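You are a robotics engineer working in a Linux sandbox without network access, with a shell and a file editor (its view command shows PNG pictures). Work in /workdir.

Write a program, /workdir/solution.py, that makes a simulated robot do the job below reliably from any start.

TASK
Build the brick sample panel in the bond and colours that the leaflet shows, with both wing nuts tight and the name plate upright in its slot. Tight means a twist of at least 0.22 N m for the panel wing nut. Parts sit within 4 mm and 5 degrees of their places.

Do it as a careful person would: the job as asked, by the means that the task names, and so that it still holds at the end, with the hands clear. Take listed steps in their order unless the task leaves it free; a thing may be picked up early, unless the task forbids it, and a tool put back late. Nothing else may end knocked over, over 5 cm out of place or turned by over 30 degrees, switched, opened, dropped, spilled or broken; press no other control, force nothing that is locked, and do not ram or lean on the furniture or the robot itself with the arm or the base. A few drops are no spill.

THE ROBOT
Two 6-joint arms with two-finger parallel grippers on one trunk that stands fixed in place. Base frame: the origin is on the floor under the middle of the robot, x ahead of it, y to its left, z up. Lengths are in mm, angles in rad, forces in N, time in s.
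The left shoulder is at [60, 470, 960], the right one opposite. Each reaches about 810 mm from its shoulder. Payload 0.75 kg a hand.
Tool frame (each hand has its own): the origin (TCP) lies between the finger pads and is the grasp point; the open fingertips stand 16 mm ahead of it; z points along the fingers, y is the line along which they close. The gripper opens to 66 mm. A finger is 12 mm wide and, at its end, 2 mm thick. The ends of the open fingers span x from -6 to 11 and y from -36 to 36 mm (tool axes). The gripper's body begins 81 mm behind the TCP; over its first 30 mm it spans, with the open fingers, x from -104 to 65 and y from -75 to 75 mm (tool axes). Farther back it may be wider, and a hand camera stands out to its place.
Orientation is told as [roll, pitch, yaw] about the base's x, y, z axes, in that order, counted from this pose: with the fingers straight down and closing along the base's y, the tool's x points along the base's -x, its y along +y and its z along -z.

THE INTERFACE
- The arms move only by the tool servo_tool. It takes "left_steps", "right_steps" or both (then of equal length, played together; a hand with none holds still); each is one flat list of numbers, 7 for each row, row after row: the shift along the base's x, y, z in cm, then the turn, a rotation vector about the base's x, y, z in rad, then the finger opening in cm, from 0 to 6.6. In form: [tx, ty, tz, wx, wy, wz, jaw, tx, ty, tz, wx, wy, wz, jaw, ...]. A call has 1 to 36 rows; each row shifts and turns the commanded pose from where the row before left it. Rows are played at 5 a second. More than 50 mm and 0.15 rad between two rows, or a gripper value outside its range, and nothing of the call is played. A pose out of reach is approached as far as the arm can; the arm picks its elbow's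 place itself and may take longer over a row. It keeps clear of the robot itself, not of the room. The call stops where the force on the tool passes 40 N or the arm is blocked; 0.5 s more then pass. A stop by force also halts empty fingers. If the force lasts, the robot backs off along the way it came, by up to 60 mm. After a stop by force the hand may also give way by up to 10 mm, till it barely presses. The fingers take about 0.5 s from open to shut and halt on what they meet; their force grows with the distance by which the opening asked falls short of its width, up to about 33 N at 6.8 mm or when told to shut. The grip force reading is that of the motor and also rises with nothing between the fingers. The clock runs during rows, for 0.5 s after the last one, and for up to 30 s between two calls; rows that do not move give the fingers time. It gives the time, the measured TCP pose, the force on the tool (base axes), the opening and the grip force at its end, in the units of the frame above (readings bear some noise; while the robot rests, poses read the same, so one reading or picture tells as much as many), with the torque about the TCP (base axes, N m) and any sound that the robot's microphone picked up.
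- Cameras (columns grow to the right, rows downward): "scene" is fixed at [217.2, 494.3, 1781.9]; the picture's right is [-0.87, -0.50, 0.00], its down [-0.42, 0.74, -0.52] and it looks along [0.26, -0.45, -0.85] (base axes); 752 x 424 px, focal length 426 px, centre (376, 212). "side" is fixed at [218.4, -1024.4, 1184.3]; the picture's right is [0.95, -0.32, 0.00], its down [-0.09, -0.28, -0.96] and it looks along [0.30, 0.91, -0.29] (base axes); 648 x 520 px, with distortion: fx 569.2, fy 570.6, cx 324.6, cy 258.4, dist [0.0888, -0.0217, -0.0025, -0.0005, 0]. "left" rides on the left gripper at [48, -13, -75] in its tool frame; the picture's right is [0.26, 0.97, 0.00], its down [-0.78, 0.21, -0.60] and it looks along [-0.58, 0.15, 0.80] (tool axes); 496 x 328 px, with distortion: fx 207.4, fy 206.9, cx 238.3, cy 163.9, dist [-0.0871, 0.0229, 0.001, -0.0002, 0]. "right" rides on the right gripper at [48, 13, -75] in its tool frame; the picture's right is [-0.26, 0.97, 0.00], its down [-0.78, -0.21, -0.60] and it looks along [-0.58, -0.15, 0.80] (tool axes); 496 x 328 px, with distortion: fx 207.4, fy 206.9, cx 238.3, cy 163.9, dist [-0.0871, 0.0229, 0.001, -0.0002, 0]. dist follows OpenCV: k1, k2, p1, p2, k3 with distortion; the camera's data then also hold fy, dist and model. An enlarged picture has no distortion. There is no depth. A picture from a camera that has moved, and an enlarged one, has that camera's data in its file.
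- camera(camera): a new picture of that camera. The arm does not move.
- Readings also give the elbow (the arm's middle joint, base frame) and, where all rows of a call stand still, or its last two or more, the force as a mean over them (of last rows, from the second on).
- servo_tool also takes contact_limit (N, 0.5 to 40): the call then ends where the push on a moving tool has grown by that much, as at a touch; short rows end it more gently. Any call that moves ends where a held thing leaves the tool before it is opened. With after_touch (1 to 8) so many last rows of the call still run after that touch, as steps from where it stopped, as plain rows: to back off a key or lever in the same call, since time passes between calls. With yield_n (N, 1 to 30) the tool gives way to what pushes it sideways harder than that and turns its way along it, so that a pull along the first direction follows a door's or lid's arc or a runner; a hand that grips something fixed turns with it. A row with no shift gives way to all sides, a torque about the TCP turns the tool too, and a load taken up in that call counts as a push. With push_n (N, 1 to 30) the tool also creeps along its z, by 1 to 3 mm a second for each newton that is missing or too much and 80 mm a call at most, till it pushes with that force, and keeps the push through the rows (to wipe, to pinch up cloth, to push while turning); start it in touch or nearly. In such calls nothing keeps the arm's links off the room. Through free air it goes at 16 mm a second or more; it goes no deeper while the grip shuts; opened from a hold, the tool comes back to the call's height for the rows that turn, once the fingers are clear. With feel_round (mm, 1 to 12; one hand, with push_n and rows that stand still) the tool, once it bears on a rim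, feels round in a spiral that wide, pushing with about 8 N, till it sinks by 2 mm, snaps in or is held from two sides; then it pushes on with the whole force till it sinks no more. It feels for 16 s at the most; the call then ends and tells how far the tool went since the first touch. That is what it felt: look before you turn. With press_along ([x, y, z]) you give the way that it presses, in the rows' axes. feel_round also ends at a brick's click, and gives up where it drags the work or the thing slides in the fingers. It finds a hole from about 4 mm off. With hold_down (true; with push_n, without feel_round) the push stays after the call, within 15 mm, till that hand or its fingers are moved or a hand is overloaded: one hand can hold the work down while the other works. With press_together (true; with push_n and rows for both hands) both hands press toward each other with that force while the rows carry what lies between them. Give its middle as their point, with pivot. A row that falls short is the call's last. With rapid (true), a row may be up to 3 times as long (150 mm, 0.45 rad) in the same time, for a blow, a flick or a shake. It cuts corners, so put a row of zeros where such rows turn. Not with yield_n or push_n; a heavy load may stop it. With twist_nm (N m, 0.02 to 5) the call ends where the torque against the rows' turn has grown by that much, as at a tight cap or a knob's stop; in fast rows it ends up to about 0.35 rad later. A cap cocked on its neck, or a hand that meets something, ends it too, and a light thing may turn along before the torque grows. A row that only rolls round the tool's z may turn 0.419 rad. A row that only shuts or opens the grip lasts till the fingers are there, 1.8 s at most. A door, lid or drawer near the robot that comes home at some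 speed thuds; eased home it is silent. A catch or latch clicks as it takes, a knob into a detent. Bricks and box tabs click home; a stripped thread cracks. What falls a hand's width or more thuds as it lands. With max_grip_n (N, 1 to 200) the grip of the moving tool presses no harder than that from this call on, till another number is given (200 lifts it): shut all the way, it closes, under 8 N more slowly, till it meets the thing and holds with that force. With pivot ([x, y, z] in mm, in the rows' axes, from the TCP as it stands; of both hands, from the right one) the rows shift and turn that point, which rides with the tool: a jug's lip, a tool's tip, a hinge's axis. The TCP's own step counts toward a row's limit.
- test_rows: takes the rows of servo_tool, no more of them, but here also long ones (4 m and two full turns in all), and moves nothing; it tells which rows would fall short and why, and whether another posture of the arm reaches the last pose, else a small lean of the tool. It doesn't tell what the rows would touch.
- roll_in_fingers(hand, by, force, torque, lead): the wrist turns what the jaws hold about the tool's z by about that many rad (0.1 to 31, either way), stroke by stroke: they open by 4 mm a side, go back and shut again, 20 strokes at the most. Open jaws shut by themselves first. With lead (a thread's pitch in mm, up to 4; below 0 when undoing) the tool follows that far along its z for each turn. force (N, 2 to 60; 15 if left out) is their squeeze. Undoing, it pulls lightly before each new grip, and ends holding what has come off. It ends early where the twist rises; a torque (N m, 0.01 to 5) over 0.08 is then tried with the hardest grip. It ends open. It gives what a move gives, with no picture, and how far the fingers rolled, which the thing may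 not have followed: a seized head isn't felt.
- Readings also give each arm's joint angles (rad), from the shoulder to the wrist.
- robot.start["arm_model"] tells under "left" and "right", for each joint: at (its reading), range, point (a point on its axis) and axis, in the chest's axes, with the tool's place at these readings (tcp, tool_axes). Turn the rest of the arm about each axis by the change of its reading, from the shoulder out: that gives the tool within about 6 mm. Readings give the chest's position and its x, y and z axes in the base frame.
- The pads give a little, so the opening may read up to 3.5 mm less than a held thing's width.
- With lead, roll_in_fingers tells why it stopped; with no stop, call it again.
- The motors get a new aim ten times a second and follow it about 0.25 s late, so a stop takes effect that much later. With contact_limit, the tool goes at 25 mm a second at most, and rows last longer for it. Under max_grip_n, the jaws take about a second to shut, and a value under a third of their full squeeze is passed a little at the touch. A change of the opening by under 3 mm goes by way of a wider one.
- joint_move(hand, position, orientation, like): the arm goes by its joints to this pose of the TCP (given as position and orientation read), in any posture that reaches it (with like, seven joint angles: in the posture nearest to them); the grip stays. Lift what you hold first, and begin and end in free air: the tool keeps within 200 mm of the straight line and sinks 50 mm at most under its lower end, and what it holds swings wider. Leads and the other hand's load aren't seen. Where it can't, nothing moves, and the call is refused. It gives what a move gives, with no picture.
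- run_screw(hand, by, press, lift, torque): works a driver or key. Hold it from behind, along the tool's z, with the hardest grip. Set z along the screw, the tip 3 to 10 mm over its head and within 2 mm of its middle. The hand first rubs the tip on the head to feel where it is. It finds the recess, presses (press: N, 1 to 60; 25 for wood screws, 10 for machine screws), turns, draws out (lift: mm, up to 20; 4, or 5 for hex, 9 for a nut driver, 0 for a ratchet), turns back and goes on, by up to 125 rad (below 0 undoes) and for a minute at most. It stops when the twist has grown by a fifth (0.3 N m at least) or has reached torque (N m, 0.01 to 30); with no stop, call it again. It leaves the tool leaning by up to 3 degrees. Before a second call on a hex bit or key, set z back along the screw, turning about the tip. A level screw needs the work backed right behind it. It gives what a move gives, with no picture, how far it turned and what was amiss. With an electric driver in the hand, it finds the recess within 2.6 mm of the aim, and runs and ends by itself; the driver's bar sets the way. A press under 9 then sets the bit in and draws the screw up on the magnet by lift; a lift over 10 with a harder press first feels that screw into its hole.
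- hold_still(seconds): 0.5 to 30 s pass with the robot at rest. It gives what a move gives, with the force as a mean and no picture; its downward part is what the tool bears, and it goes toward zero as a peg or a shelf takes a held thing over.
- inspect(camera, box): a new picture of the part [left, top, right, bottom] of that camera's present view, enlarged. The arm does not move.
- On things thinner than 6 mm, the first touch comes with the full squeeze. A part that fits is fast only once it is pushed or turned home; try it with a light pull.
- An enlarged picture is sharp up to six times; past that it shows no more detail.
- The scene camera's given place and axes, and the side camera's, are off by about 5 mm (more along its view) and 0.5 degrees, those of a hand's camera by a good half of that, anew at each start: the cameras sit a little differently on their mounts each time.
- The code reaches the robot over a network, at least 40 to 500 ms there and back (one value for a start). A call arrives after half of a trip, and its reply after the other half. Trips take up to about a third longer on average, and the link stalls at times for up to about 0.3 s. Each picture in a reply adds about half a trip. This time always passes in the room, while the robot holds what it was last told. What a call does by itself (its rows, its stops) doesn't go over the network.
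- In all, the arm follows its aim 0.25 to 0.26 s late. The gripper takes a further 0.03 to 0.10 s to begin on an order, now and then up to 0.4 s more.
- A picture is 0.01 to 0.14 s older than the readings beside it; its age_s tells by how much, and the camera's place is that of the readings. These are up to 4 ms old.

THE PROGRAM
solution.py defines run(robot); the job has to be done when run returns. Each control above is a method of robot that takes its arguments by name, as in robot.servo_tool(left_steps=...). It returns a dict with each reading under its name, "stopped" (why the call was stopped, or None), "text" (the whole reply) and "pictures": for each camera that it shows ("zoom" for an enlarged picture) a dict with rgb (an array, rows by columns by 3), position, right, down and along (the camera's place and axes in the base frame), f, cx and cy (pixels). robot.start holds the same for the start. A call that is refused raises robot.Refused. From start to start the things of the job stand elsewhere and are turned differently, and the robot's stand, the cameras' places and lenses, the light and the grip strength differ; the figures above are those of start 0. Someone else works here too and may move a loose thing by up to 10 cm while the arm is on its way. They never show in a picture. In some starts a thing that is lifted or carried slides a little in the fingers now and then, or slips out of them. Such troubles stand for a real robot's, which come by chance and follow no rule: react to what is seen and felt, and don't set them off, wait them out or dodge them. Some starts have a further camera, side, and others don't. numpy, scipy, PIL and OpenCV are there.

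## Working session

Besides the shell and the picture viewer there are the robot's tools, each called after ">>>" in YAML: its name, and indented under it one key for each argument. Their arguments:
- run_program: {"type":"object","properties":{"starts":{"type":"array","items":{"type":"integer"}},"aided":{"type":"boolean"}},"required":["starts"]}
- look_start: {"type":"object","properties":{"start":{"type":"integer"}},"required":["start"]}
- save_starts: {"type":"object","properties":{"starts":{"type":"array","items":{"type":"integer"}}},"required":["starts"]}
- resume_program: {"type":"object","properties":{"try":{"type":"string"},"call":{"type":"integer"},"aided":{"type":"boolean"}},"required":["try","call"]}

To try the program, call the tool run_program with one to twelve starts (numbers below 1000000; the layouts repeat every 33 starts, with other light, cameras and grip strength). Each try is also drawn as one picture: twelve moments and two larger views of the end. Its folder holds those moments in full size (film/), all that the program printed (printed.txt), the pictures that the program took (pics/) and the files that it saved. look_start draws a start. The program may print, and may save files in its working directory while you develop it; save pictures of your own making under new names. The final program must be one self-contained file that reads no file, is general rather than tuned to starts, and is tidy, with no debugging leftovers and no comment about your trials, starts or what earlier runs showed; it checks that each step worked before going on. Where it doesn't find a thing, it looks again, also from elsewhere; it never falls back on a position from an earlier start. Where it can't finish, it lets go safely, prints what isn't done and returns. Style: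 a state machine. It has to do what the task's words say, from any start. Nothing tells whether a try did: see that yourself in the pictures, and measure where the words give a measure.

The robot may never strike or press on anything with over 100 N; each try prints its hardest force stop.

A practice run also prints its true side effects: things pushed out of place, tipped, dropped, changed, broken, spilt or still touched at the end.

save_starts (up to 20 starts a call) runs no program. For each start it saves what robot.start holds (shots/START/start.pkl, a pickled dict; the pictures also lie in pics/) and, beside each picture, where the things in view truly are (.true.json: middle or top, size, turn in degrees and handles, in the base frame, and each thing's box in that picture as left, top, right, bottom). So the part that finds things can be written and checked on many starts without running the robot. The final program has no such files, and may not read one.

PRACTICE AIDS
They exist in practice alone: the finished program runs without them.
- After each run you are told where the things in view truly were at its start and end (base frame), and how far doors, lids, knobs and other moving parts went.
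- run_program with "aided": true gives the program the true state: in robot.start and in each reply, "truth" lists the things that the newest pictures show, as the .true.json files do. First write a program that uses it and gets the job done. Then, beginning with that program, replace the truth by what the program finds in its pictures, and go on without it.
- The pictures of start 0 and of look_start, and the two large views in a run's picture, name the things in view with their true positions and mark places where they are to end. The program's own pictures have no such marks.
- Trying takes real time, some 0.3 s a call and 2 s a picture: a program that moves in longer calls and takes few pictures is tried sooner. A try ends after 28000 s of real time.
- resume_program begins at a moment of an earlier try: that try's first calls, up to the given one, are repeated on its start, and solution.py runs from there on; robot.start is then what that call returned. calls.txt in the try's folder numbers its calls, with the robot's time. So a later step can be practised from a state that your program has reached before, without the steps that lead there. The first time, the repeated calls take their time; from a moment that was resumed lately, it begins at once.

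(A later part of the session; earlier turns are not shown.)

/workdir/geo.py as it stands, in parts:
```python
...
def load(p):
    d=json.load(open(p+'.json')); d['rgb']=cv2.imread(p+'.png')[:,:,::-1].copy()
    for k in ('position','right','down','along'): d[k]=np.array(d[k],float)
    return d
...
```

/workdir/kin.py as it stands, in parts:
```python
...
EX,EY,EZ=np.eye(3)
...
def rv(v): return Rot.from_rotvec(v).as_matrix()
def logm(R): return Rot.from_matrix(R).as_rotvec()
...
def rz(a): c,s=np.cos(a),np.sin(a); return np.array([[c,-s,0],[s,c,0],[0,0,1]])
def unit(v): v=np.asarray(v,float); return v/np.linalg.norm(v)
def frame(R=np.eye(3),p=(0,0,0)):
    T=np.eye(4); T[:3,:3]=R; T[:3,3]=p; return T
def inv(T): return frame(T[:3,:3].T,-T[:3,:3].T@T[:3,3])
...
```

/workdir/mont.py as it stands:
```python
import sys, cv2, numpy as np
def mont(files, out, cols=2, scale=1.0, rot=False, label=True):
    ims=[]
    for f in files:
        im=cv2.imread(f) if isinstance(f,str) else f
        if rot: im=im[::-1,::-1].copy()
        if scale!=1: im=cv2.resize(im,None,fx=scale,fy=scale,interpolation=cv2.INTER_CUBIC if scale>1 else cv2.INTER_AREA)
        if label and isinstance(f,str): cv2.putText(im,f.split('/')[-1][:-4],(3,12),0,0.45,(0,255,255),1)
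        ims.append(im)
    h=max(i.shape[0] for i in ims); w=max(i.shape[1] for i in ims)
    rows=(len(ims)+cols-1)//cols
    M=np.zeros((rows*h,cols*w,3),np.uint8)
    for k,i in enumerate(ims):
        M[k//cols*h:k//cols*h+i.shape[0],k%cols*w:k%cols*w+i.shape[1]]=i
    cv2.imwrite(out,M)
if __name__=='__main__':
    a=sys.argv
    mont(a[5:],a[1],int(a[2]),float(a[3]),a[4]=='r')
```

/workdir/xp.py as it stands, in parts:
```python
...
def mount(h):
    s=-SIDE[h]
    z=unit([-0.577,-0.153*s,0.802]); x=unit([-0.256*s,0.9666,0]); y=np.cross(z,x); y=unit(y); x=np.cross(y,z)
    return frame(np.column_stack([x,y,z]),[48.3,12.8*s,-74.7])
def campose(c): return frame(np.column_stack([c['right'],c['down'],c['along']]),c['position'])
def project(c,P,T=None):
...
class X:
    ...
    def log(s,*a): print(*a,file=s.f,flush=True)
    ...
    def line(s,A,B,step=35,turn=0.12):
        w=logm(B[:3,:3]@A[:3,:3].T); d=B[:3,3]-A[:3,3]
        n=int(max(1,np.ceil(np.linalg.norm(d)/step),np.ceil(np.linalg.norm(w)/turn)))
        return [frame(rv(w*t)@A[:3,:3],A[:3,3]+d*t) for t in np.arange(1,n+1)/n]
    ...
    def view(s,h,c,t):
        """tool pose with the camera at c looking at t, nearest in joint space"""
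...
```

```bash
cd /workdir; cat > vis.py <<'EOF'
import numpy as np, cv2
from scipy.ndimage import gaussian_filter1d
from scipy.spatial import ConvexHull
from kin import *

TABLE_Z=740.
COLOURS=dict(table=(185,160,120),steel=(150,150,150),dark=(70,70,74),brown=(120,76,60),red=(190,66,44),
             buff=(190,165,115),mortar=(150,150,148),brass=(190,150,40),yellow=(200,170,35),wood=(170,140,100),
             hole=(45,42,40),paper=(185,185,172),black=(30,30,32),unknown=(128,128,128))
KINDS=list(COLOURS); LOGC=np.log(np.array([COLOURS[k] for k in KINDS],float)+10)
UNKNOWN,BLACK,TABLE=KINDS.index('unknown'),KINDS.index('black'),KINDS.index('table')
PLANES=10

class Shape:
    """Convex solids that hide things, and the edges that a picture is matched on."""
    def __init__(s): s.planes=[]; s.kinds=[]; s.edges=[]; s.points=[]
    def hull(s,pts,kind):
        eq=np.unique(ConvexHull(pts).equations.round(4),axis=0)
        s.planes.append(np.vstack([eq,np.tile(eq[:1],(PLANES-len(eq),1))])); s.kinds.append(KINDS.index(kind)); s.points.append(np.array(pts,float))
        return s
    def edge(s,a,b,n1,n2,r=0.,w=1.,sides=(-1,-1)):
        s.edges.append(np.r_[a,b,unit(n1),unit(n2),r,w,sides]); return s
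    def box(s,lo,hi,kind,r=0.,w=(1,1,1),skip=()):
        B=np.array([lo,hi],float)
        s.hull([[B[i,0],B[j,1],B[k,2]] for i in (0,1) for j in (0,1) for k in (0,1)],kind)
        B+=[[r],[-r]]
        for ax in range(3):
            u,v=(ax+1)%3,(ax+2)%3
            for i in (0,1):
                for j in (0,1):
                    if not w[ax] or (u,i) in skip or (v,j) in skip: continue
                    a=B[0].copy(); a[u],a[v]=B[i,u],B[j,v]; b=a.copy(); b[ax]=B[1,ax]
                    s.edge(a,b,np.eye(3)[u]*(2*i-1),np.eye(3)[v]*(2*j-1),r,w[ax])
        return s
    def post(s,x,y,z0,z1,r,kind,w=1.):
        a=np.arange(8)*np.pi/4
        s.hull([[x+r*np.cos(t),y+r*np.sin(t),z] for t in a for z in (z0,z1)],kind)
        if w:
            s.edge([x,y,z0],[x,y,z1],EZ,EZ,r,w); s.edge([x,y,z1],[x,y,z0],EZ,EZ,r,w)
        return s
    def ring(s,c,r,inner,outer,w=1.,n=8,up=1):
        t=np.arange(n+1)*2*np.pi/n*up; P=np.array(c)+r*1.04*np.column_stack([np.cos(t),np.sin(t),0*t])
        for a,b in zip(P,P[1:]): s.edge(a,b,up*EZ+[0,1e-3,0],up*EZ,0,w,(KINDS.index(inner),KINDS.index(outer)))
        return s

class Body:
    def __init__(s,name,shape,T): s.name,s.shape,s.T=name,shape,T

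class View:
    def __init__(s,pic):
        s.rgb=pic['rgb'].astype(np.float32); s.h,s.w=s.rgb.shape[:2]
        s.f=np.array([pic['f'],pic.get('fy',pic['f'])],float); s.c=np.array([pic['cx'],pic['cy']],float)-PIXEL_SHIFT
        s.dist=np.array(pic['dist'],float) if 'dist' in pic else None
        U,_,V=np.linalg.svd(np.column_stack([pic['right'],pic['down'],pic['along']]))
        s.told=frame(U@V,pic['position'])
        s.lim=s.normal(np.array([[0,s.c[1]],[s.w,s.c[1]],[s.c[0],0],[s.c[0],s.h]]))[[0,1,2,3],[0,0,1,1]]
    def pixel(s,n):
        if s.dist is not None:
            k1,k2,p1,p2,k3=s.dist[:5]; x,y=n[...,0],n[...,1]; r=x*x+y*y; g=1+r*(k1+r*(k2+r*k3))
            n=np.stack([x*g+2*p1*x*y+p2*(r+2*x*x),y*g+p1*(r+2*y*y)+2*p2*x*y],-1)
        return n*s.f+s.c
    def normal(s,px):
        n=(px-s.c)/s.f
        if s.dist is not None:
            for _ in range(12): n=n+(px-s.pixel(n))/s.f
        return n
    def project(s,T,P):
        X=(np.asarray(P,float)-T[:3,3])@T[:3,:3]
        return s.pixel(np.clip(X[...,:2]/np.maximum(X[...,2:],1e-3),-2,2))
    def rays(s,T,px):
        n=s.normal(np.asarray(px,float)); return np.concatenate([n,np.ones(n.shape[:-1]+(1,))],-1)@T[:3,:3].T
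    def sample(s,px):
        px=px.astype(np.float32); sh=px.shape[:-1]; n=px.size//2; m=np.zeros((-(-n//1024)*1024,2),np.float32); m[:n]=px.reshape(-1,2)
        return cv2.remap(s.rgb,m.reshape(-1,1024,2),None,cv2.INTER_LINEAR,borderMode=cv2.BORDER_REPLICATE).reshape(-1,3)[:n].reshape(sh+(3,))
PIXEL_SHIFT=0.5

def cast(bodies,o,D):
    """First hit of each ray: depth, kind and body number."""
    depth=np.full(len(D),np.inf,np.float32); kind=np.full(len(D),UNKNOWN); who=np.full(len(D),-1)
    D=D.astype(np.float32); DD=(D*D).sum(1)
    for i,b in enumerate(bodies):
        sh=b.shape
        if not sh.planes: continue
        if not hasattr(sh,'packed'):
            P=np.vstack(sh.points); sh.packed=np.array(sh.planes,np.float32); sh.lo,sh.hi=P.min(0),P.max(0)
        lo=((o-b.T[:3,3])@b.T[:3,:3]).astype(np.float32); d=D@b.T[:3,:3].astype(np.float32); d[d==0]=1e-9
        t0,t1=(sh.lo-lo)/d,(sh.hi-lo)/d
        k=np.nonzero(np.maximum(np.minimum(t0,t1).max(1),0)<np.maximum(t0,t1).min(1))[0]
        if not len(k): continue
        N=sh.packed.reshape(-1,4); den=d[k]@N[:,:3].T; den[den==0]=1e-9
        t=(-(N[:,:3]@lo+N[:,3])/den).reshape(len(k),-1,PLANES); den=den.reshape(t.shape)
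        near=np.where(den<0,t,-np.inf).max(2); far=np.where(den>0,t,np.inf).min(2)
        near[(near>far)|(near<0)]=np.inf; j=near.argmin(1); near=near.min(1); m=near<depth[k]
        depth[k[m]]=near[m]; kind[k[m]]=np.array(sh.kinds)[j[m]]; who[k[m]]=i
    return depth,kind,who

def pieces(view,T,bodies,use,length):
    """Short visible pieces of the edges of the bodies numbered in use."""
    o=T[:3,3]; R=T[:3,:3]; rows=[]
    for i in use:
        b=bodies[i]
        if not b.shape.edges: continue
        E=np.array(b.shape.edges); M=b.T[:3,:3].T
        rows.append(np.column_stack([E[:,0:3]@M+b.T[:3,3],E[:,3:6]@M+b.T[:3,3],E[:,6:9]@M,E[:,9:12]@M,E[:,12:],np.full(len(E),i),np.arange(len(E))]))
    E=np.vstack(rows); A,B,n1,n2=E[:,0:3],E[:,3:6],E[:,6:9],E[:,9:12]
    v=o-A; side=np.cross(B-A,v); side/=np.linalg.norm(side,axis=1,keepdims=True)+1e-9
    f1,f2=(n1*v).sum(1)+0>E[:,12],(n2*v).sum(1)>E[:,12]; mid=n1+n2; mid/=np.linalg.norm(mid,axis=1,keepdims=True)
    post=(n1*n2).sum(1)>1-1e-9
    out=np.where(post[:,None],side,np.where((f1&f2)[:,None],mid,side*np.sign((side*mid).sum(1))[:,None]))*E[:,12:13]
    keep=f1|f2|post; E=E[keep]; A=((A+out)[keep]-o)@R; B=((B+out)[keep]-o)@R
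    t0=np.zeros(len(E)); t1=np.ones(len(E)); L=view.lim
    for n,c in (([0,0,1],-15),([1,0,-L[0]],0),([-1,0,L[1]],0),([0,1,-L[2]],0),([0,-1,L[3]],0)):
        a,b=A@np.array(n,float)+c,B@np.array(n,float)+c; t=a/np.where(a==b,1e-9,a-b)
        t0=np.where(a<0,np.maximum(t0,np.where(b<0,2,t)),t0); t1=np.where(b<0,np.minimum(t1,t),t1)
    keep=t1>t0; E=E[keep]; A,B=(A+(B-A)*t0[:,None])[keep],(A+(B-A)*t1[:,None])[keep]
    a,b=A[:,:2]/A[:,2:],B[:,:2]/B[:,2:]; size=np.linalg.norm(b-a,axis=1)*view.f[0]
    count=np.where(size>1.5,np.maximum(1,np.round(size/length)),0).astype(int)
    e=np.repeat(np.arange(len(E)),count); u=(np.arange(len(e))-np.repeat(np.cumsum(count)-count,count)+0.5)/count[e]
    n=a[e]+(b-a)[e]*u[:,None]; z=1/((1-u)/A[e,2]+u/B[e,2]); half=(b-a)[e]/count[e,None]*0.4
    N=np.column_stack([-half[:,1],half[:,0]]); N/=np.linalg.norm(N,axis=1,keepdims=True)+1e-12
    step=N/view.f[0]; Q=np.stack([n-half,n+half,n-2*step,n+2*step])
    D=np.concatenate([Q,np.ones(Q.shape[:2]+(1,))],-1)@R.T
    depth,kind,who=(x.reshape(4,-1) for x in cast(bodies,o,D.reshape(-1,3)))
    slack=3+np.abs(z*z*(1/B[e,2]-1/A[e,2]))/count[e]*0.5+0.01*z
    px=view.pixel(n); sides=kind[2:].T.copy(); own=E[e,14]>=0; sides[own]=E[e][own][:,[15,14]][:,::-1]
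    keep=(depth[:2]>z-slack).all(0)&(px>3).all(1)&(px<[view.w-4,view.h-4]).all(1)&~((kind[2:]==BLACK)&(who[2:]!=E[e,16])).any(0)
    keep&=~((depth[2:]<z-slack-12-0.1*z)&(who[2:]!=E[e,16])).any(0)
    X=np.column_stack([n*z[:,None],z])
    weight=E[e,13]*np.minimum(1,(size[e]/count[e]/length)**0.5)
    return dict(n=n[keep],N=N[keep],half=half[keep],X=X[keep],P=X[keep]@R.T+o,sides=sides[keep],w=weight[keep],body=E[e,16][keep].astype(int),edge=E[e,17][keep].astype(int))

def split(c):
    """Log colour as brightness and two tints."""
    return np.stack([c.mean(-1),c[...,0]-c[...,1],c[...,1]-c[...,2]],-1)

def measure(view,p,reach,count=6,blur=0.9):
    """The strongest steps in colour across each piece: their offsets in pixels and their weights."""
    o=np.arange(-reach-4,reach+5); t=np.linspace(-1,1,5)
    G=p['n'][:,None,None]+o[None,:,None,None]*p['N'][:,None,None]/view.f[0]+t[None,None,:,None]*p['half'][:,None,None]
    px=view.pixel(G); prof=view.sample(px).mean(2); inside=((px[:,:,2]>1)&(px[:,:,2]<[view.w-2,view.h-2])).all(-1)
    D=gaussian_filter1d(prof,blur,axis=1,order=1); C=gaussian_filter1d(prof,4,axis=1)+15
    size=np.linalg.norm(C,axis=-1,keepdims=True); lum=(D*C).sum(-1,keepdims=True)/size
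    m=np.sqrt(lum[...,0]**2+9*((D-lum*C/size)**2).sum(-1))/size[...,0]
    L=split(np.log(prof+10))*[0.45,1,1]; seen=L[:,6:-2]-L[:,2:-6]
    want=split(LOGC[p['sides'][:,1]]-LOGC[p['sides'][:,0]])*[0.45,1,1]; want[(p['sides']==UNKNOWN).any(1)]=0
    sure=np.clip(np.linalg.norm(want,axis=1)/0.25-0.3,0,1)[:,None]
    cos=(seen*want[:,None]).sum(-1)/(np.linalg.norm(seen,axis=-1)*np.linalg.norm(want,axis=1)[:,None]+1e-9)
    fit=sure*np.clip(cos*1.1+0.2,0.03,1)+(1-sure)*0.6
    a,b,c=m[:,3:-5],m[:,4:-4],m[:,5:-3]
    w=np.where((b>a)&(b>=c)&inside[:,4:-4],fit*b*b/(b*b+0.03**2)*(0.7+0.3*np.minimum(b/0.15,1)),0)
    at=o[4:-4]+np.clip(0.5*(a-c)/np.minimum(a-2*b+c,-1e-9),-0.5,0.5)
    k=np.argsort(-w,axis=1)[:,:count]
    return np.take_along_axis(at,k,1),np.take_along_axis(w,k,1)

def shift_rows(view,T,p,centre):
    """Pixel shift across each piece for a small move (shift, turn about centre) of the piece."""
    X=p['X']; g=np.column_stack([p['N'],-(p['N']*p['n']).sum(1)])/X[:,2:]*view.f[0]@T[:3,:3].T
    return np.hstack([g,np.cross(p['P']-centre,g)])

def nudge(T,d,centre):
    R=rv(d[3:]); return frame(R@T[:3,:3],R@(T[:3,3]-centre)+centre+d[:3])

def solve(J,at,w,pw,x0,sigmas,starts=1,rng=np.random.default_rng(0)):
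    """Best x (unit normal prior about x0) with J x on measured steps; soft matches, from many starts."""
    n=J.shape[1]; X=np.zeros((starts,n)); J=J.astype(np.float32); at=at.astype(np.float32); w=w.astype(np.float32)
    if starts>1:
        cand=np.vstack([np.zeros(n),x0+rng.standard_normal((starts*40,n))*rng.uniform(0.3,1.3,(starts*40,1))]).astype(np.float32)
        R=int(np.abs(at).max())+3; grid=np.arange(-R,R+1,dtype=np.float32)
        table=(w[:,None]*np.exp(-0.5*((grid[None,:,None]-at[:,None])/sigmas[0])**2)).max(2); table=(table-table.mean(1,keepdims=True))*pw[:,None]
        sub=np.nonzero(rng.random(len(J))<250/len(J))[0]
        idx=np.clip(np.rint(cand@J[sub].T).astype(np.int32)+R,0,2*R)+(sub*(2*R+1)).astype(np.int32)
        order=np.argsort(-table.ravel()[idx].sum(1)); X=cand[np.r_[0,order[:starts-1]]].astype(float)
    JJ=(J[:,:,None]*J[:,None]).reshape(len(J),-1) if n<=12 else None
    for sg in sigmas:
        r=at-(X.astype(np.float32)@J.T)[:,:,None]; e=w*np.exp(-0.5*(r/sg)**2); tot=e.sum(2); k=pw/(tot+0.12)/(sg*sg+0.3)/3
        H=((tot*k)@JJ).reshape(-1,n,n) if JJ is not None else np.array([(J.T*t)@J for t in tot*k])
        H=H+np.eye(n); X=X+np.linalg.solve(H,(((e*r).sum(2)*k)@J+(x0-X))[...,None])[...,0]
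    r=at-(X@J.T)[:,:,None]; hit=(w*np.exp(-0.5*(r/max(sigmas[-1],0.9))**2)).max(2)
    best=np.argmax(hit@pw-0.5*((X-x0)**2).sum(1))
    return X[best],np.linalg.inv(H[best]),hit[best]

def locate(view,T,S,bodies,use,wide=True,length=12):
    """The camera's pose near T; S maps a unit normal to its error (shift, turn about the camera)."""
    x=np.zeros(S.shape[1]); c=T[:3,3]; now=T
    for stage in range(3 if wide else 2):
        p=pieces(view,now,bodies,use,length)
        if len(p['n'])<8: return T,None,0,0
        J=-shift_rows(view,now,p,c)@S
        if stage==0:
            spread=np.percentile(np.linalg.norm(J,axis=1),80); at,w=measure(view,p,int(np.clip(2.5*spread+3,6,45)),8)
            d,C,hit=solve(J,at,w,p['w'],-x,[2.5,2.5,2,2,1.6,1.3,1,1],24 if wide else 6)
        else:
            at,w=measure(view,p,6,3); d,C,hit=solve(J,at,w,p['w'],-x,[2,1.5,1.2,1,0.8,0.8] if stage==1 and wide else [1.2,1,0.8,0.7,0.7])
        x=x+d; now=nudge(T,S@x,c)
    return now,S@C@S.T,float(hit@p['w']/p['w'].sum()),len(hit)
EOF
cat > shapes.py <<'EOF'
from vis import *
SLIP_H,SLIP_T,WEB,LIP=57.,20.,6.,3.5
ROD_Y,ROD_TOP,FLOOR=209.,278.,12.
def slip_shape(colour,length):
    a=length/2; s=Shape().box([-10,-a+4.7,0],[10,a-4.7,SLIP_H],colour,r=1.2,w=(0.7,1,0.7))
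    for k in (-1,1):
        s.box([-8.5,min(k*a,k*(a-5)),1.5],[8.5,max(k*a,k*(a-5)),SLIP_H-1.5],'mortar',r=1.5,w=(0.5,0,0.5),skip=[(1,int(k<0))])
    return s
def channel(s,z0,z1,below):
    """A rail's web from z0 to z1 with its lips."""
    a=222.5; s.hull([[x,y,z] for x in (-13.5,13.5) for y in (-a,a) for z in (z0,z1)],'steel')
    for k in (-1,1):
        for z,u in ((z1,1),(z0,-1))[:1+below]:
            s.hull([[k*x,y,z+u*h] for x,h in ((10.8,0),(13.5,0),(13.5,LIP),(12.5,LIP)) for y in (-a,a)],'steel')
            s.edge([k*13.5,-a,z+u*LIP],[k*13.5,a,z+u*LIP],k*EX,u*EZ)
            s.edge([-13.5,k*a,z],[13.5,k*a,z],k*EY,u*EZ)
        if not below:
            s.edge([k*13.5,-a,z0],[k*13.5,a,z0],k*EX,-EZ); s.edge([-13.5,k*a,z0],[13.5,k*a,z0],k*EY,-EZ)
        for j in (-1,1): s.edge([j*13.5,k*a,z0-LIP*below],[j*13.5,k*a,z1+LIP],j*EX,k*EY)
    return s
def rail_shape(holes=True):
    s=channel(Shape(),LIP,LIP+WEB,True)
    if holes:
        for k in (-1,1): s.ring([0,k*ROD_Y,LIP+WEB],4.7,'hole','steel',w=1.5)
    return s
def base_shape():
    s=Shape().box([-60,-236,0],[25,236,3],'dark',w=(1,1,0),skip=[(2,0)])
    channel(s,3,FLOOR,False)
    s.box([-53,-54,3],[-41,54,15],'dark',w=(0.4,0.4,0))
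    for k in (-1,1):
        s.post(0,k*ROD_Y,FLOOR,ROD_TOP-2,4,'steel'); s.edge([-2.5,k*ROD_Y,ROD_TOP],[2.5,k*ROD_Y,ROD_TOP],EZ,EZ+[0,1e-2,0],w=0)
        s.ring([-40,k*218,4],5,'steel','dark',w=0.6)
    return s
def table_shape(): return Shape().box([-380,-600,-25],[230,600,0],'table',w=(0,0,0))
def leaflet_shape():
    s=Shape(); P=np.array([[35,-110,0],[35,-470,0],[135,-470,290],[135,-110,290]],float)
    return s.hull(np.vstack([P,P+[3,0,0],[[150,-110,0],[150,-470,0]]]),'paper')
def plate_shape(): return Shape().box([-2,-50,0],[2,50,46],'yellow',w=(0.5,1,1))
def finger_shape(k):
    prof=((18,0,3,-7,7),(-30,0,26,-10,11),(-52,0,50,-12,14),(-85,0,50,-16,18))
    s=Shape()
    for a,b in zip(prof,prof[1:]): s.hull([[x,k*y,z] for z,y0,y1,x0,x1 in (a,b) for y in (y0-0.5,y1) for x in (x0,x1)],'black')
    return s
FINGERS={k:finger_shape(k) for k in (-1,1)}
def fingers(T,gap): return [Body('finger',FINGERS[k],T@frame(p=[0,k*gap/2,0])) for k in (-1,1)]
EOF
cat > dbg.py <<'EOF'
from shapes import *
from xp import mount
import pickle,glob,json
def ld(run,i): return pickle.load(open(f'/workdir/runs/{run}/shot{i:03d}.pkl','rb'))
def truth_world(truth):
    pl=[t for t in truth if t['name']=='name plate'][0]['centre']; B=frame(p=[pl[0]-20,pl[1]-335,740])
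    out=[Body('base',base_shape(),B),Body('table',table_shape(),B),Body('leaflet',leaflet_shape(),B)]
    rank={}
    for t in sorted(truth,key=lambda t:t['centre'][0]):
        T=frame(rz(np.radians(t['yaw']+90)),t['centre'][:2]+[740]); left=t['centre'][1]>0
        if t['name']=='brick slip':
            k=rank[left]=rank.get(left,-1)+1
            out.append(Body('slip',slip_shape((['buff','brown','brown'],['brown','red','brown'])[left][k],203),T))
        if t['name']=='half brick slip': out.append(Body('half',slip_shape('red' if left else 'buff',101.5),T))
        if t['name']=='joint rail': out.append(Body('rail',rail_shape(),T))
        if t['name']=='name plate': T[2,3]=745; out.append(Body('plate',plate_shape(),T))
    return out
def draw(view,T,bodies,use=None,scale=2,flip=True,length=12,tint=True):
    im=cv2.resize(np.clip(view.rgb[:,:,::-1],0,255).astype(np.uint8),None,fx=scale,fy=scale,interpolation=cv2.INTER_CUBIC)
    p=pieces(view,T,bodies,range(len(bodies)) if use is None else use,length)
    if len(p['n']):
        at,w=measure(view,p,4,3); hit=(w*np.exp(-0.5*at**2)).max(1)
        for n,h,k in zip(p['n'],p['half'],hit):
            a,b=[tuple((((view.pixel(n+s*h*0.7)+0.5)*scale-0.5)*16).astype(int)) for s in (-1,1)]
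            cv2.line(im,a,b,(0,255,0) if k>0.25 else (255,0,255),1,cv2.LINE_AA,4)
    if tint:
        u,v=np.meshgrid(np.arange(2,view.w,8),np.arange(2,view.h,8)); px=np.stack([u,v],-1).reshape(-1,2)
        k=cast(bodies,T[:3,3],view.rays(T,px))[1]
        for q in px[k==BLACK]: cv2.circle(im,tuple((q*scale).astype(int)),1,(0,128,255),-1)
    return im[::-1,::-1].copy() if flip else im
EOF
cat > t1.py <<'EOF'
from dbg import *
from mont import mont
import time
np.set_printoptions(precision=2,suppress=True,linewidth=200)
run='007_start0'; W=truth_world(pickle.load(open('shots/0/start.pkl','rb')).get('truth') or json.load(open('shots/0/pics/000_scene.true.json'))['things']); ims=[]
for i in [12,14,15,18,27,29,38,39,44]:
    c=ld(run,i); v=View(c); h=c['cam']; t0=time.time()
    S=np.diag([6,6,6,.04,.04,.04]); B=W+fingers(v.told@inv(mount(h)),66)
    T=v.told
    for it in range(2):
        B=W+fingers(T@inv(mount(h)),66)
        T,C,q,n=locate(v,T,S/(1+it),B,range(len(W)))
    B=W+fingers(T@inv(mount(h)),66)
    print(i,T[:3,3]-v.told[:3,3],np.degrees(logm(T[:3,:3]@v.told[:3,:3].T)),round(q,2),n,round(time.time()-t0,2))
    ims.append(draw(v,T,B,scale=1.3))
mont(ims,'v/a.png',3)
EOF
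python3 t1.py
```

```text
12 [ 0.48 -2.5   0.56] [ 2.35 -0.01 -2.38] 0.49 565 0.5
14 [ 2.08 -4.37 -0.73] [ 2.01  0.56 -2.47] 0.49 324 0.35
15 [ 5.63 -2.74 -0.38] [ 1.86  0.23 -2.54] 0.43 255 0.27
18 [ 8.22  0.52 -0.57] [ 1.17  0.11 -2.3 ] 0.37 173 0.19
27 [ 2.06 -6.89 -4.48] [ 1.88  1.84 -2.7 ] 0.53 528 0.45
29 [ 4.59 -1.11 14.65] [ 3.36  0.46 -2.34] 0.61 378 0.35
38 [5.1  5.49 0.59] [-1.47  0.88 -3.36] 0.54 575 0.48
39 [4.57 7.14 0.16] [ 0.43  1.62 -2.74] 0.47 418 0.4
44 [7.37 5.85 1.78] [-1.55 -1.62 -2.47] 0.49 400 0.38
```

View /workdir/v/a.png

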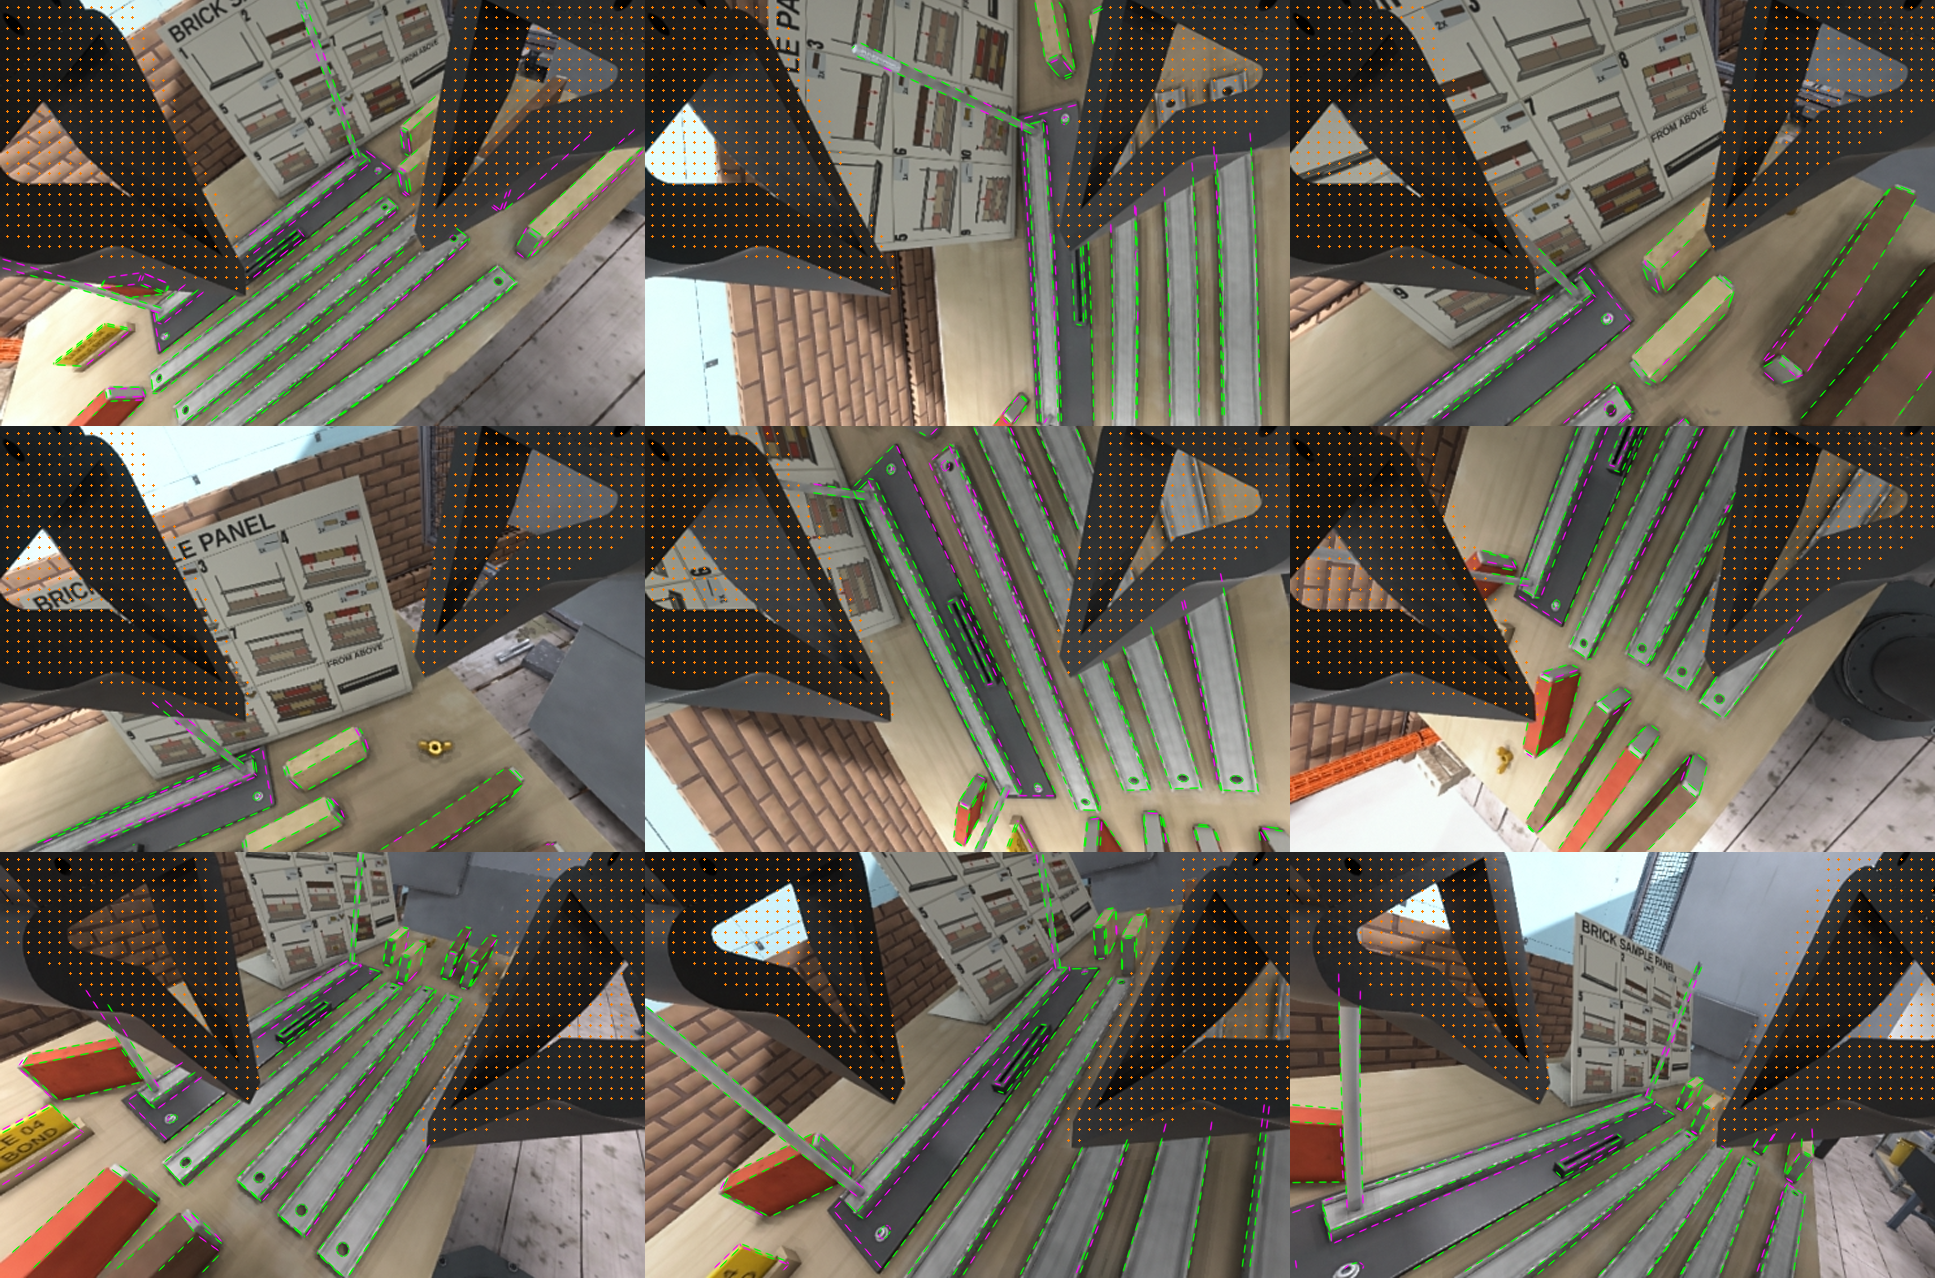

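```bash
cd /workdir; cat > ba.py <<'EOF'
from dbg import *
import shapes, vis, sys
from mont import mont
np.set_printoptions(precision=2,suppress=True,linewidth=200)
P0=dict(px0=-60,px1=25,py=236,pz=3,floor=12,rody=209,rail_a=222.5,hw=13.5,lipb=3.5,sx0=-53,sx1=-41,sy=54,sz=15,scx=-40,scy=218,rodr=4,
        web0=3.5,web1=9.5,top=13,holer=4.7,brick=4.7,mw=8.5,mz=1.5,bx=0,by=0,base_a=222.5)
def mk(p):
    def slip(colour,length):
        a=length/2; s=Shape().box([-10,-a+p['brick'],0],[10,a-p['brick'],57],colour,r=1.2,w=(0.7,1,0.7))
        for k in (-1,1): s.box([-p['mw'],min(k*a,k*(a-5)),p['mz']],[p['mw'],max(k*a,k*(a-5)),57-p['mz']],'mortar',r=1.5,w=(0.5,0,0.5),skip=[(1,int(k<0))])
        return s
    def chan(s,z0,z1,zt,zb,below,a):
        hw=p['hw']; s.hull([[x,y,z] for x in (-hw,hw) for y in (-a,a) for z in (z0,z1)],'steel')
        for k in (-1,1):
            for z,zz,u in ((z1,zt,1),(z0,zb,-1))[:1+below]:
                s.hull([[k*x,y,h] for x,h in ((10.8,z),(hw,z),(hw,zz),(hw-1,zz)) for y in (-a,a)],'steel')
                s.edge([k*hw,-a,zz],[k*hw,a,zz],k*EX,u*EZ); s.edge([-hw,k*a,z],[hw,k*a,z],k*EY,u*EZ)
            if not below: s.edge([k*hw,-a,z0],[k*hw,a,z0],k*EX,-EZ); s.edge([-hw,k*a,z0],[hw,k*a,z0],k*EY,-EZ)
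            for j in (-1,1): s.edge([j*hw,k*a,zb],[j*hw,k*a,zt],j*EX,k*EY)
        return s
    rail=chan(Shape(),p['web0'],p['web1'],p['top'],0,True,p['rail_a'])
    for k in (-1,1): rail.ring([0,k*p['rody'],p['web1']],p['holer'],'hole','steel',w=1.5)
    s=Shape().box([p['px0'],-p['py'],0],[p['px1'],p['py'],p['pz']],'dark',w=(1,1,0),skip=[(2,0)])
    chan(s,p['pz'],p['floor'],p['floor']+p['lipb'],p['pz'],False,p['base_a'])
    s.box([p['sx0'],-p['sy'],p['pz']],[p['sx1'],p['sy'],p['sz']],'dark',w=(0.4,0.4,0))
    for k in (-1,1):
        s.post(0,k*p['rody'],p['floor'],270,4,'steel'); s.ring([p['scx'],k*p['scy'],p['pz']+1],5,'steel','dark',w=0.6)
    d={'base':s,'rail':rail}
    for c in ('red','buff','brown'): d['slip'+c]=slip(c,203); d['half'+c]=slip(c,101.5)
    return d
def key(b): return b.name+(KINDS[b.shape.kinds[0]] if b.name in('slip','half') else '')
names=[k for k in P0 if k not in('bx','by','rodr')]
W=truth_world(json.load(open('shots/0/pics/000_scene.true.json'))['things']); T0=[b.T.copy() for b in W]
use=[i for i,b in enumerate(W) if b.name in('base','rail','slip','half')]
cams=[]
for i in range(0,48):
    if i in(10,13,17,21,23,36,37,40,42,47,1): continue
    c=ld('007_start0',i); cams.append(dict(v=View(c),h=c['cam'],i=i,grp=c['cam'] if c['cam'] in('scene','side') else i))
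def world(c): return W+(fingers(c['T']@inv(mount(c['h'])),66) if c['h'] in SIDE else [])
for c in cams:
    c['T']=c['v'].told
    for it in range(2):
        S=np.diag([6,6,6,.04,.04,.04]) if c['h'] in SIDE else np.diag([5,5,5,.008,.008,.008])
        c['T'],_,c['q'],n=locate(c['v'],c['T'],S/(1+it),world(c),use)
cams=[c for c in cams if c['q']>0.3]; print([(c['i'],round(c['q'],2)) for c in cams])
p=dict(P0); nb=len(W); nc=len(cams); npar=len(names); N=6*nc+3*nb+npar+4
shift=np.zeros(4)
for it in range(9):
    sh=mk(p)
    for i in use: W[i].shape=sh[key(W[i])]
    dE={}
    for k in names:
        s2=mk({**p,k:p[k]+0.01}); dE[k]={n:(np.array(s2[n].edges)-np.array(sh[n].edges))/0.01 for n in sh}
    H=np.zeros((N,N)); g=np.zeros(N); sg=[2.5,2,2,1.5,1.2,1,0.8,0.8,0.7][it]; qs=[]
    for ci,c in enumerate(cams):
        v=c['v']; q=pieces(v,c['T'],world(c),use,12); at,w=measure(v,q,6,3)
        e=w*np.exp(-0.5*(at/sg)**2); k=q['w']/(e.sum(1)+0.12)/(sg*sg+.3); J=np.zeros((len(at),N)); qs.append((w*np.exp(-.5*at**2)).max(1).mean())
        J[:,6*ci:6*ci+6]=-shift_rows(v,c['T'],q,c['T'][:3,3])
        if c['h'] in SIDE: J[:,N-4:N-2]=q['N']
        else: J[:,N-2:]=q['N']*0
        for b in set(q['body']):
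            m=q['body']==b; R=shift_rows(v,c['T'],q,W[b].T[:3,3])[m]; J[m,6*nc+3*b:6*nc+3*b+3]=R[:,[0,1,5]]
            for j,n in enumerate(names):
                d=dE[n][key(W[b])][q['edge'][m]]; J[m,6*nc+3*nb+j]=(R[:,:3]*(((d[:,:3]+d[:,3:6])/2)@W[b].T[:3,:3].T)).sum(1)
        H+=(J.T*(k*e.sum(1)))@J; g+=J.T@(k*(e*at).sum(1))
    pr=np.r_[np.tile([1e-3]*3+[1]*3,nc),np.tile([10,10,40000],nb),np.ones(npar)*0.3,np.ones(4)*1e6]; pr[6*nc:6*nc+3]=[.1,.1,1e3]
    r=np.zeros(N)
    for b in range(nb): r[6*nc+3*b:6*nc+3*b+3]=np.r_[(T0[b]-W[b].T)[:2,3],logm(T0[b][:3,:3]@W[b].T[:3,:3].T)[2]]
    d=np.linalg.solve(H+np.diag(pr),g+pr*r)
    for ci,c in enumerate(cams): c['T']=nudge(c['T'],d[6*ci:6*ci+6],c['T'][:3,3])
    for b in range(nb): e=d[6*nc+3*b:6*nc+3*b+3]; W[b].T=nudge(W[b].T,np.r_[e[:2],0,0,0,e[2]],W[b].T[:3,3])
    for j,n in enumerate(names): p[n]+=d[6*nc+3*nb+j]
    print(it,np.mean(qs).round(3))
print({k:round(float(x),1) for k,x in p.items()}); print(W[0].T[:3,3],logm(W[0].T[:3,:3]))
print([(W[b].T[:2,3]-T0[b][:2,3]).round(1).tolist() for b in use])
pickle.dump(([(c['i'],c['h'],c['T'],c['q']) for c in cams],[b.T for b in W]),open('ba.pkl','wb'))
mont([draw(c['v'],c['T'],world(c),scale=1.3,flip=c['h'] in SIDE) for c in cams if c['i'] in(2,3,4,9,39,44)],'v/a.png',2)
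EOF
sed -i 's/prof=((18,0,3,-7,7),(-30,0,26,-10,11),(-52,0,50,-12,14),(-85,0,50,-16,18))/prof=((18,0,3,-7,8),(-30,0,26,-10,20),(-52,0,50,-12,24),(-85,0,50,-16,24))/' shapes.py; python3 ba.py
```

```text
[(0, 0.56), (2, 0.48), (3, 0.36), (4, 0.45), (5, 0.52), (6, 0.46), (7, 0.48), (8, 0.51), (9, 0.54), (11, 0.4), (12, 0.52), (14, 0.51), (15, 0.43), (16, 0.46), (18, 0.38), (19, 0.47), (20, 0.5), (22, 0.49), (24, 0.45), (25, 0.53), (26, 0.58), (27, 0.53), (28, 0.54), (29, 0.62), (30, 0.6), (31, 0.6), (32, 0.63), (33, 0.61), (34, 0.6), (35, 0.62), (38, 0.56), (39, 0.48), (41, 0.44), (43, 0.49), (44, 0.5), (45, 0.41), (46, 0.46)]
0 0.521
1 0.544
2 0.554
3 0.558
4 0.566
5 0.573
6 0.579
7 0.586
8 0.588
{'px0': -60.7, 'px1': 28.5, 'py': 239.4, 'pz': 6.2, 'floor': 14.4, 'rody': 208.5, 'rail_a': 222.5, 'hw': 13.7, 'lipb': 2.8, 'sx0': -49.6, 'sx1': -39.7, 'sy': 54.9, 'sz': 14.1, 'scx': -40.6, 'scy': 219.9, 'rodr': 4.0, 'web0': 4.7, 'web1': 9.7, 'top': 12.8, 'holer': 4.5, 'brick': 4.4, 'mw': 8.8, 'mz': 0.9, 'bx': 0.0, 'by': 0.0, 'base_a': 222.4}
[670.23 -59.85 740.  ] [0. 0. 0.]
[[0.2, 0.1], [-0.3, 0.1], [-0.7, -0.1], [-0.3, 0.1], [0.0, -0.3], [-0.1, 0.1], [-0.3, 0.1], [-0.5, -0.4], [0.5, 0.4], [0.4, -0.3], [0.4, -0.0], [0.3, 0.3], [-0.3, -0.1], [0.5, 0.4], [0.1, -0.2]]
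```

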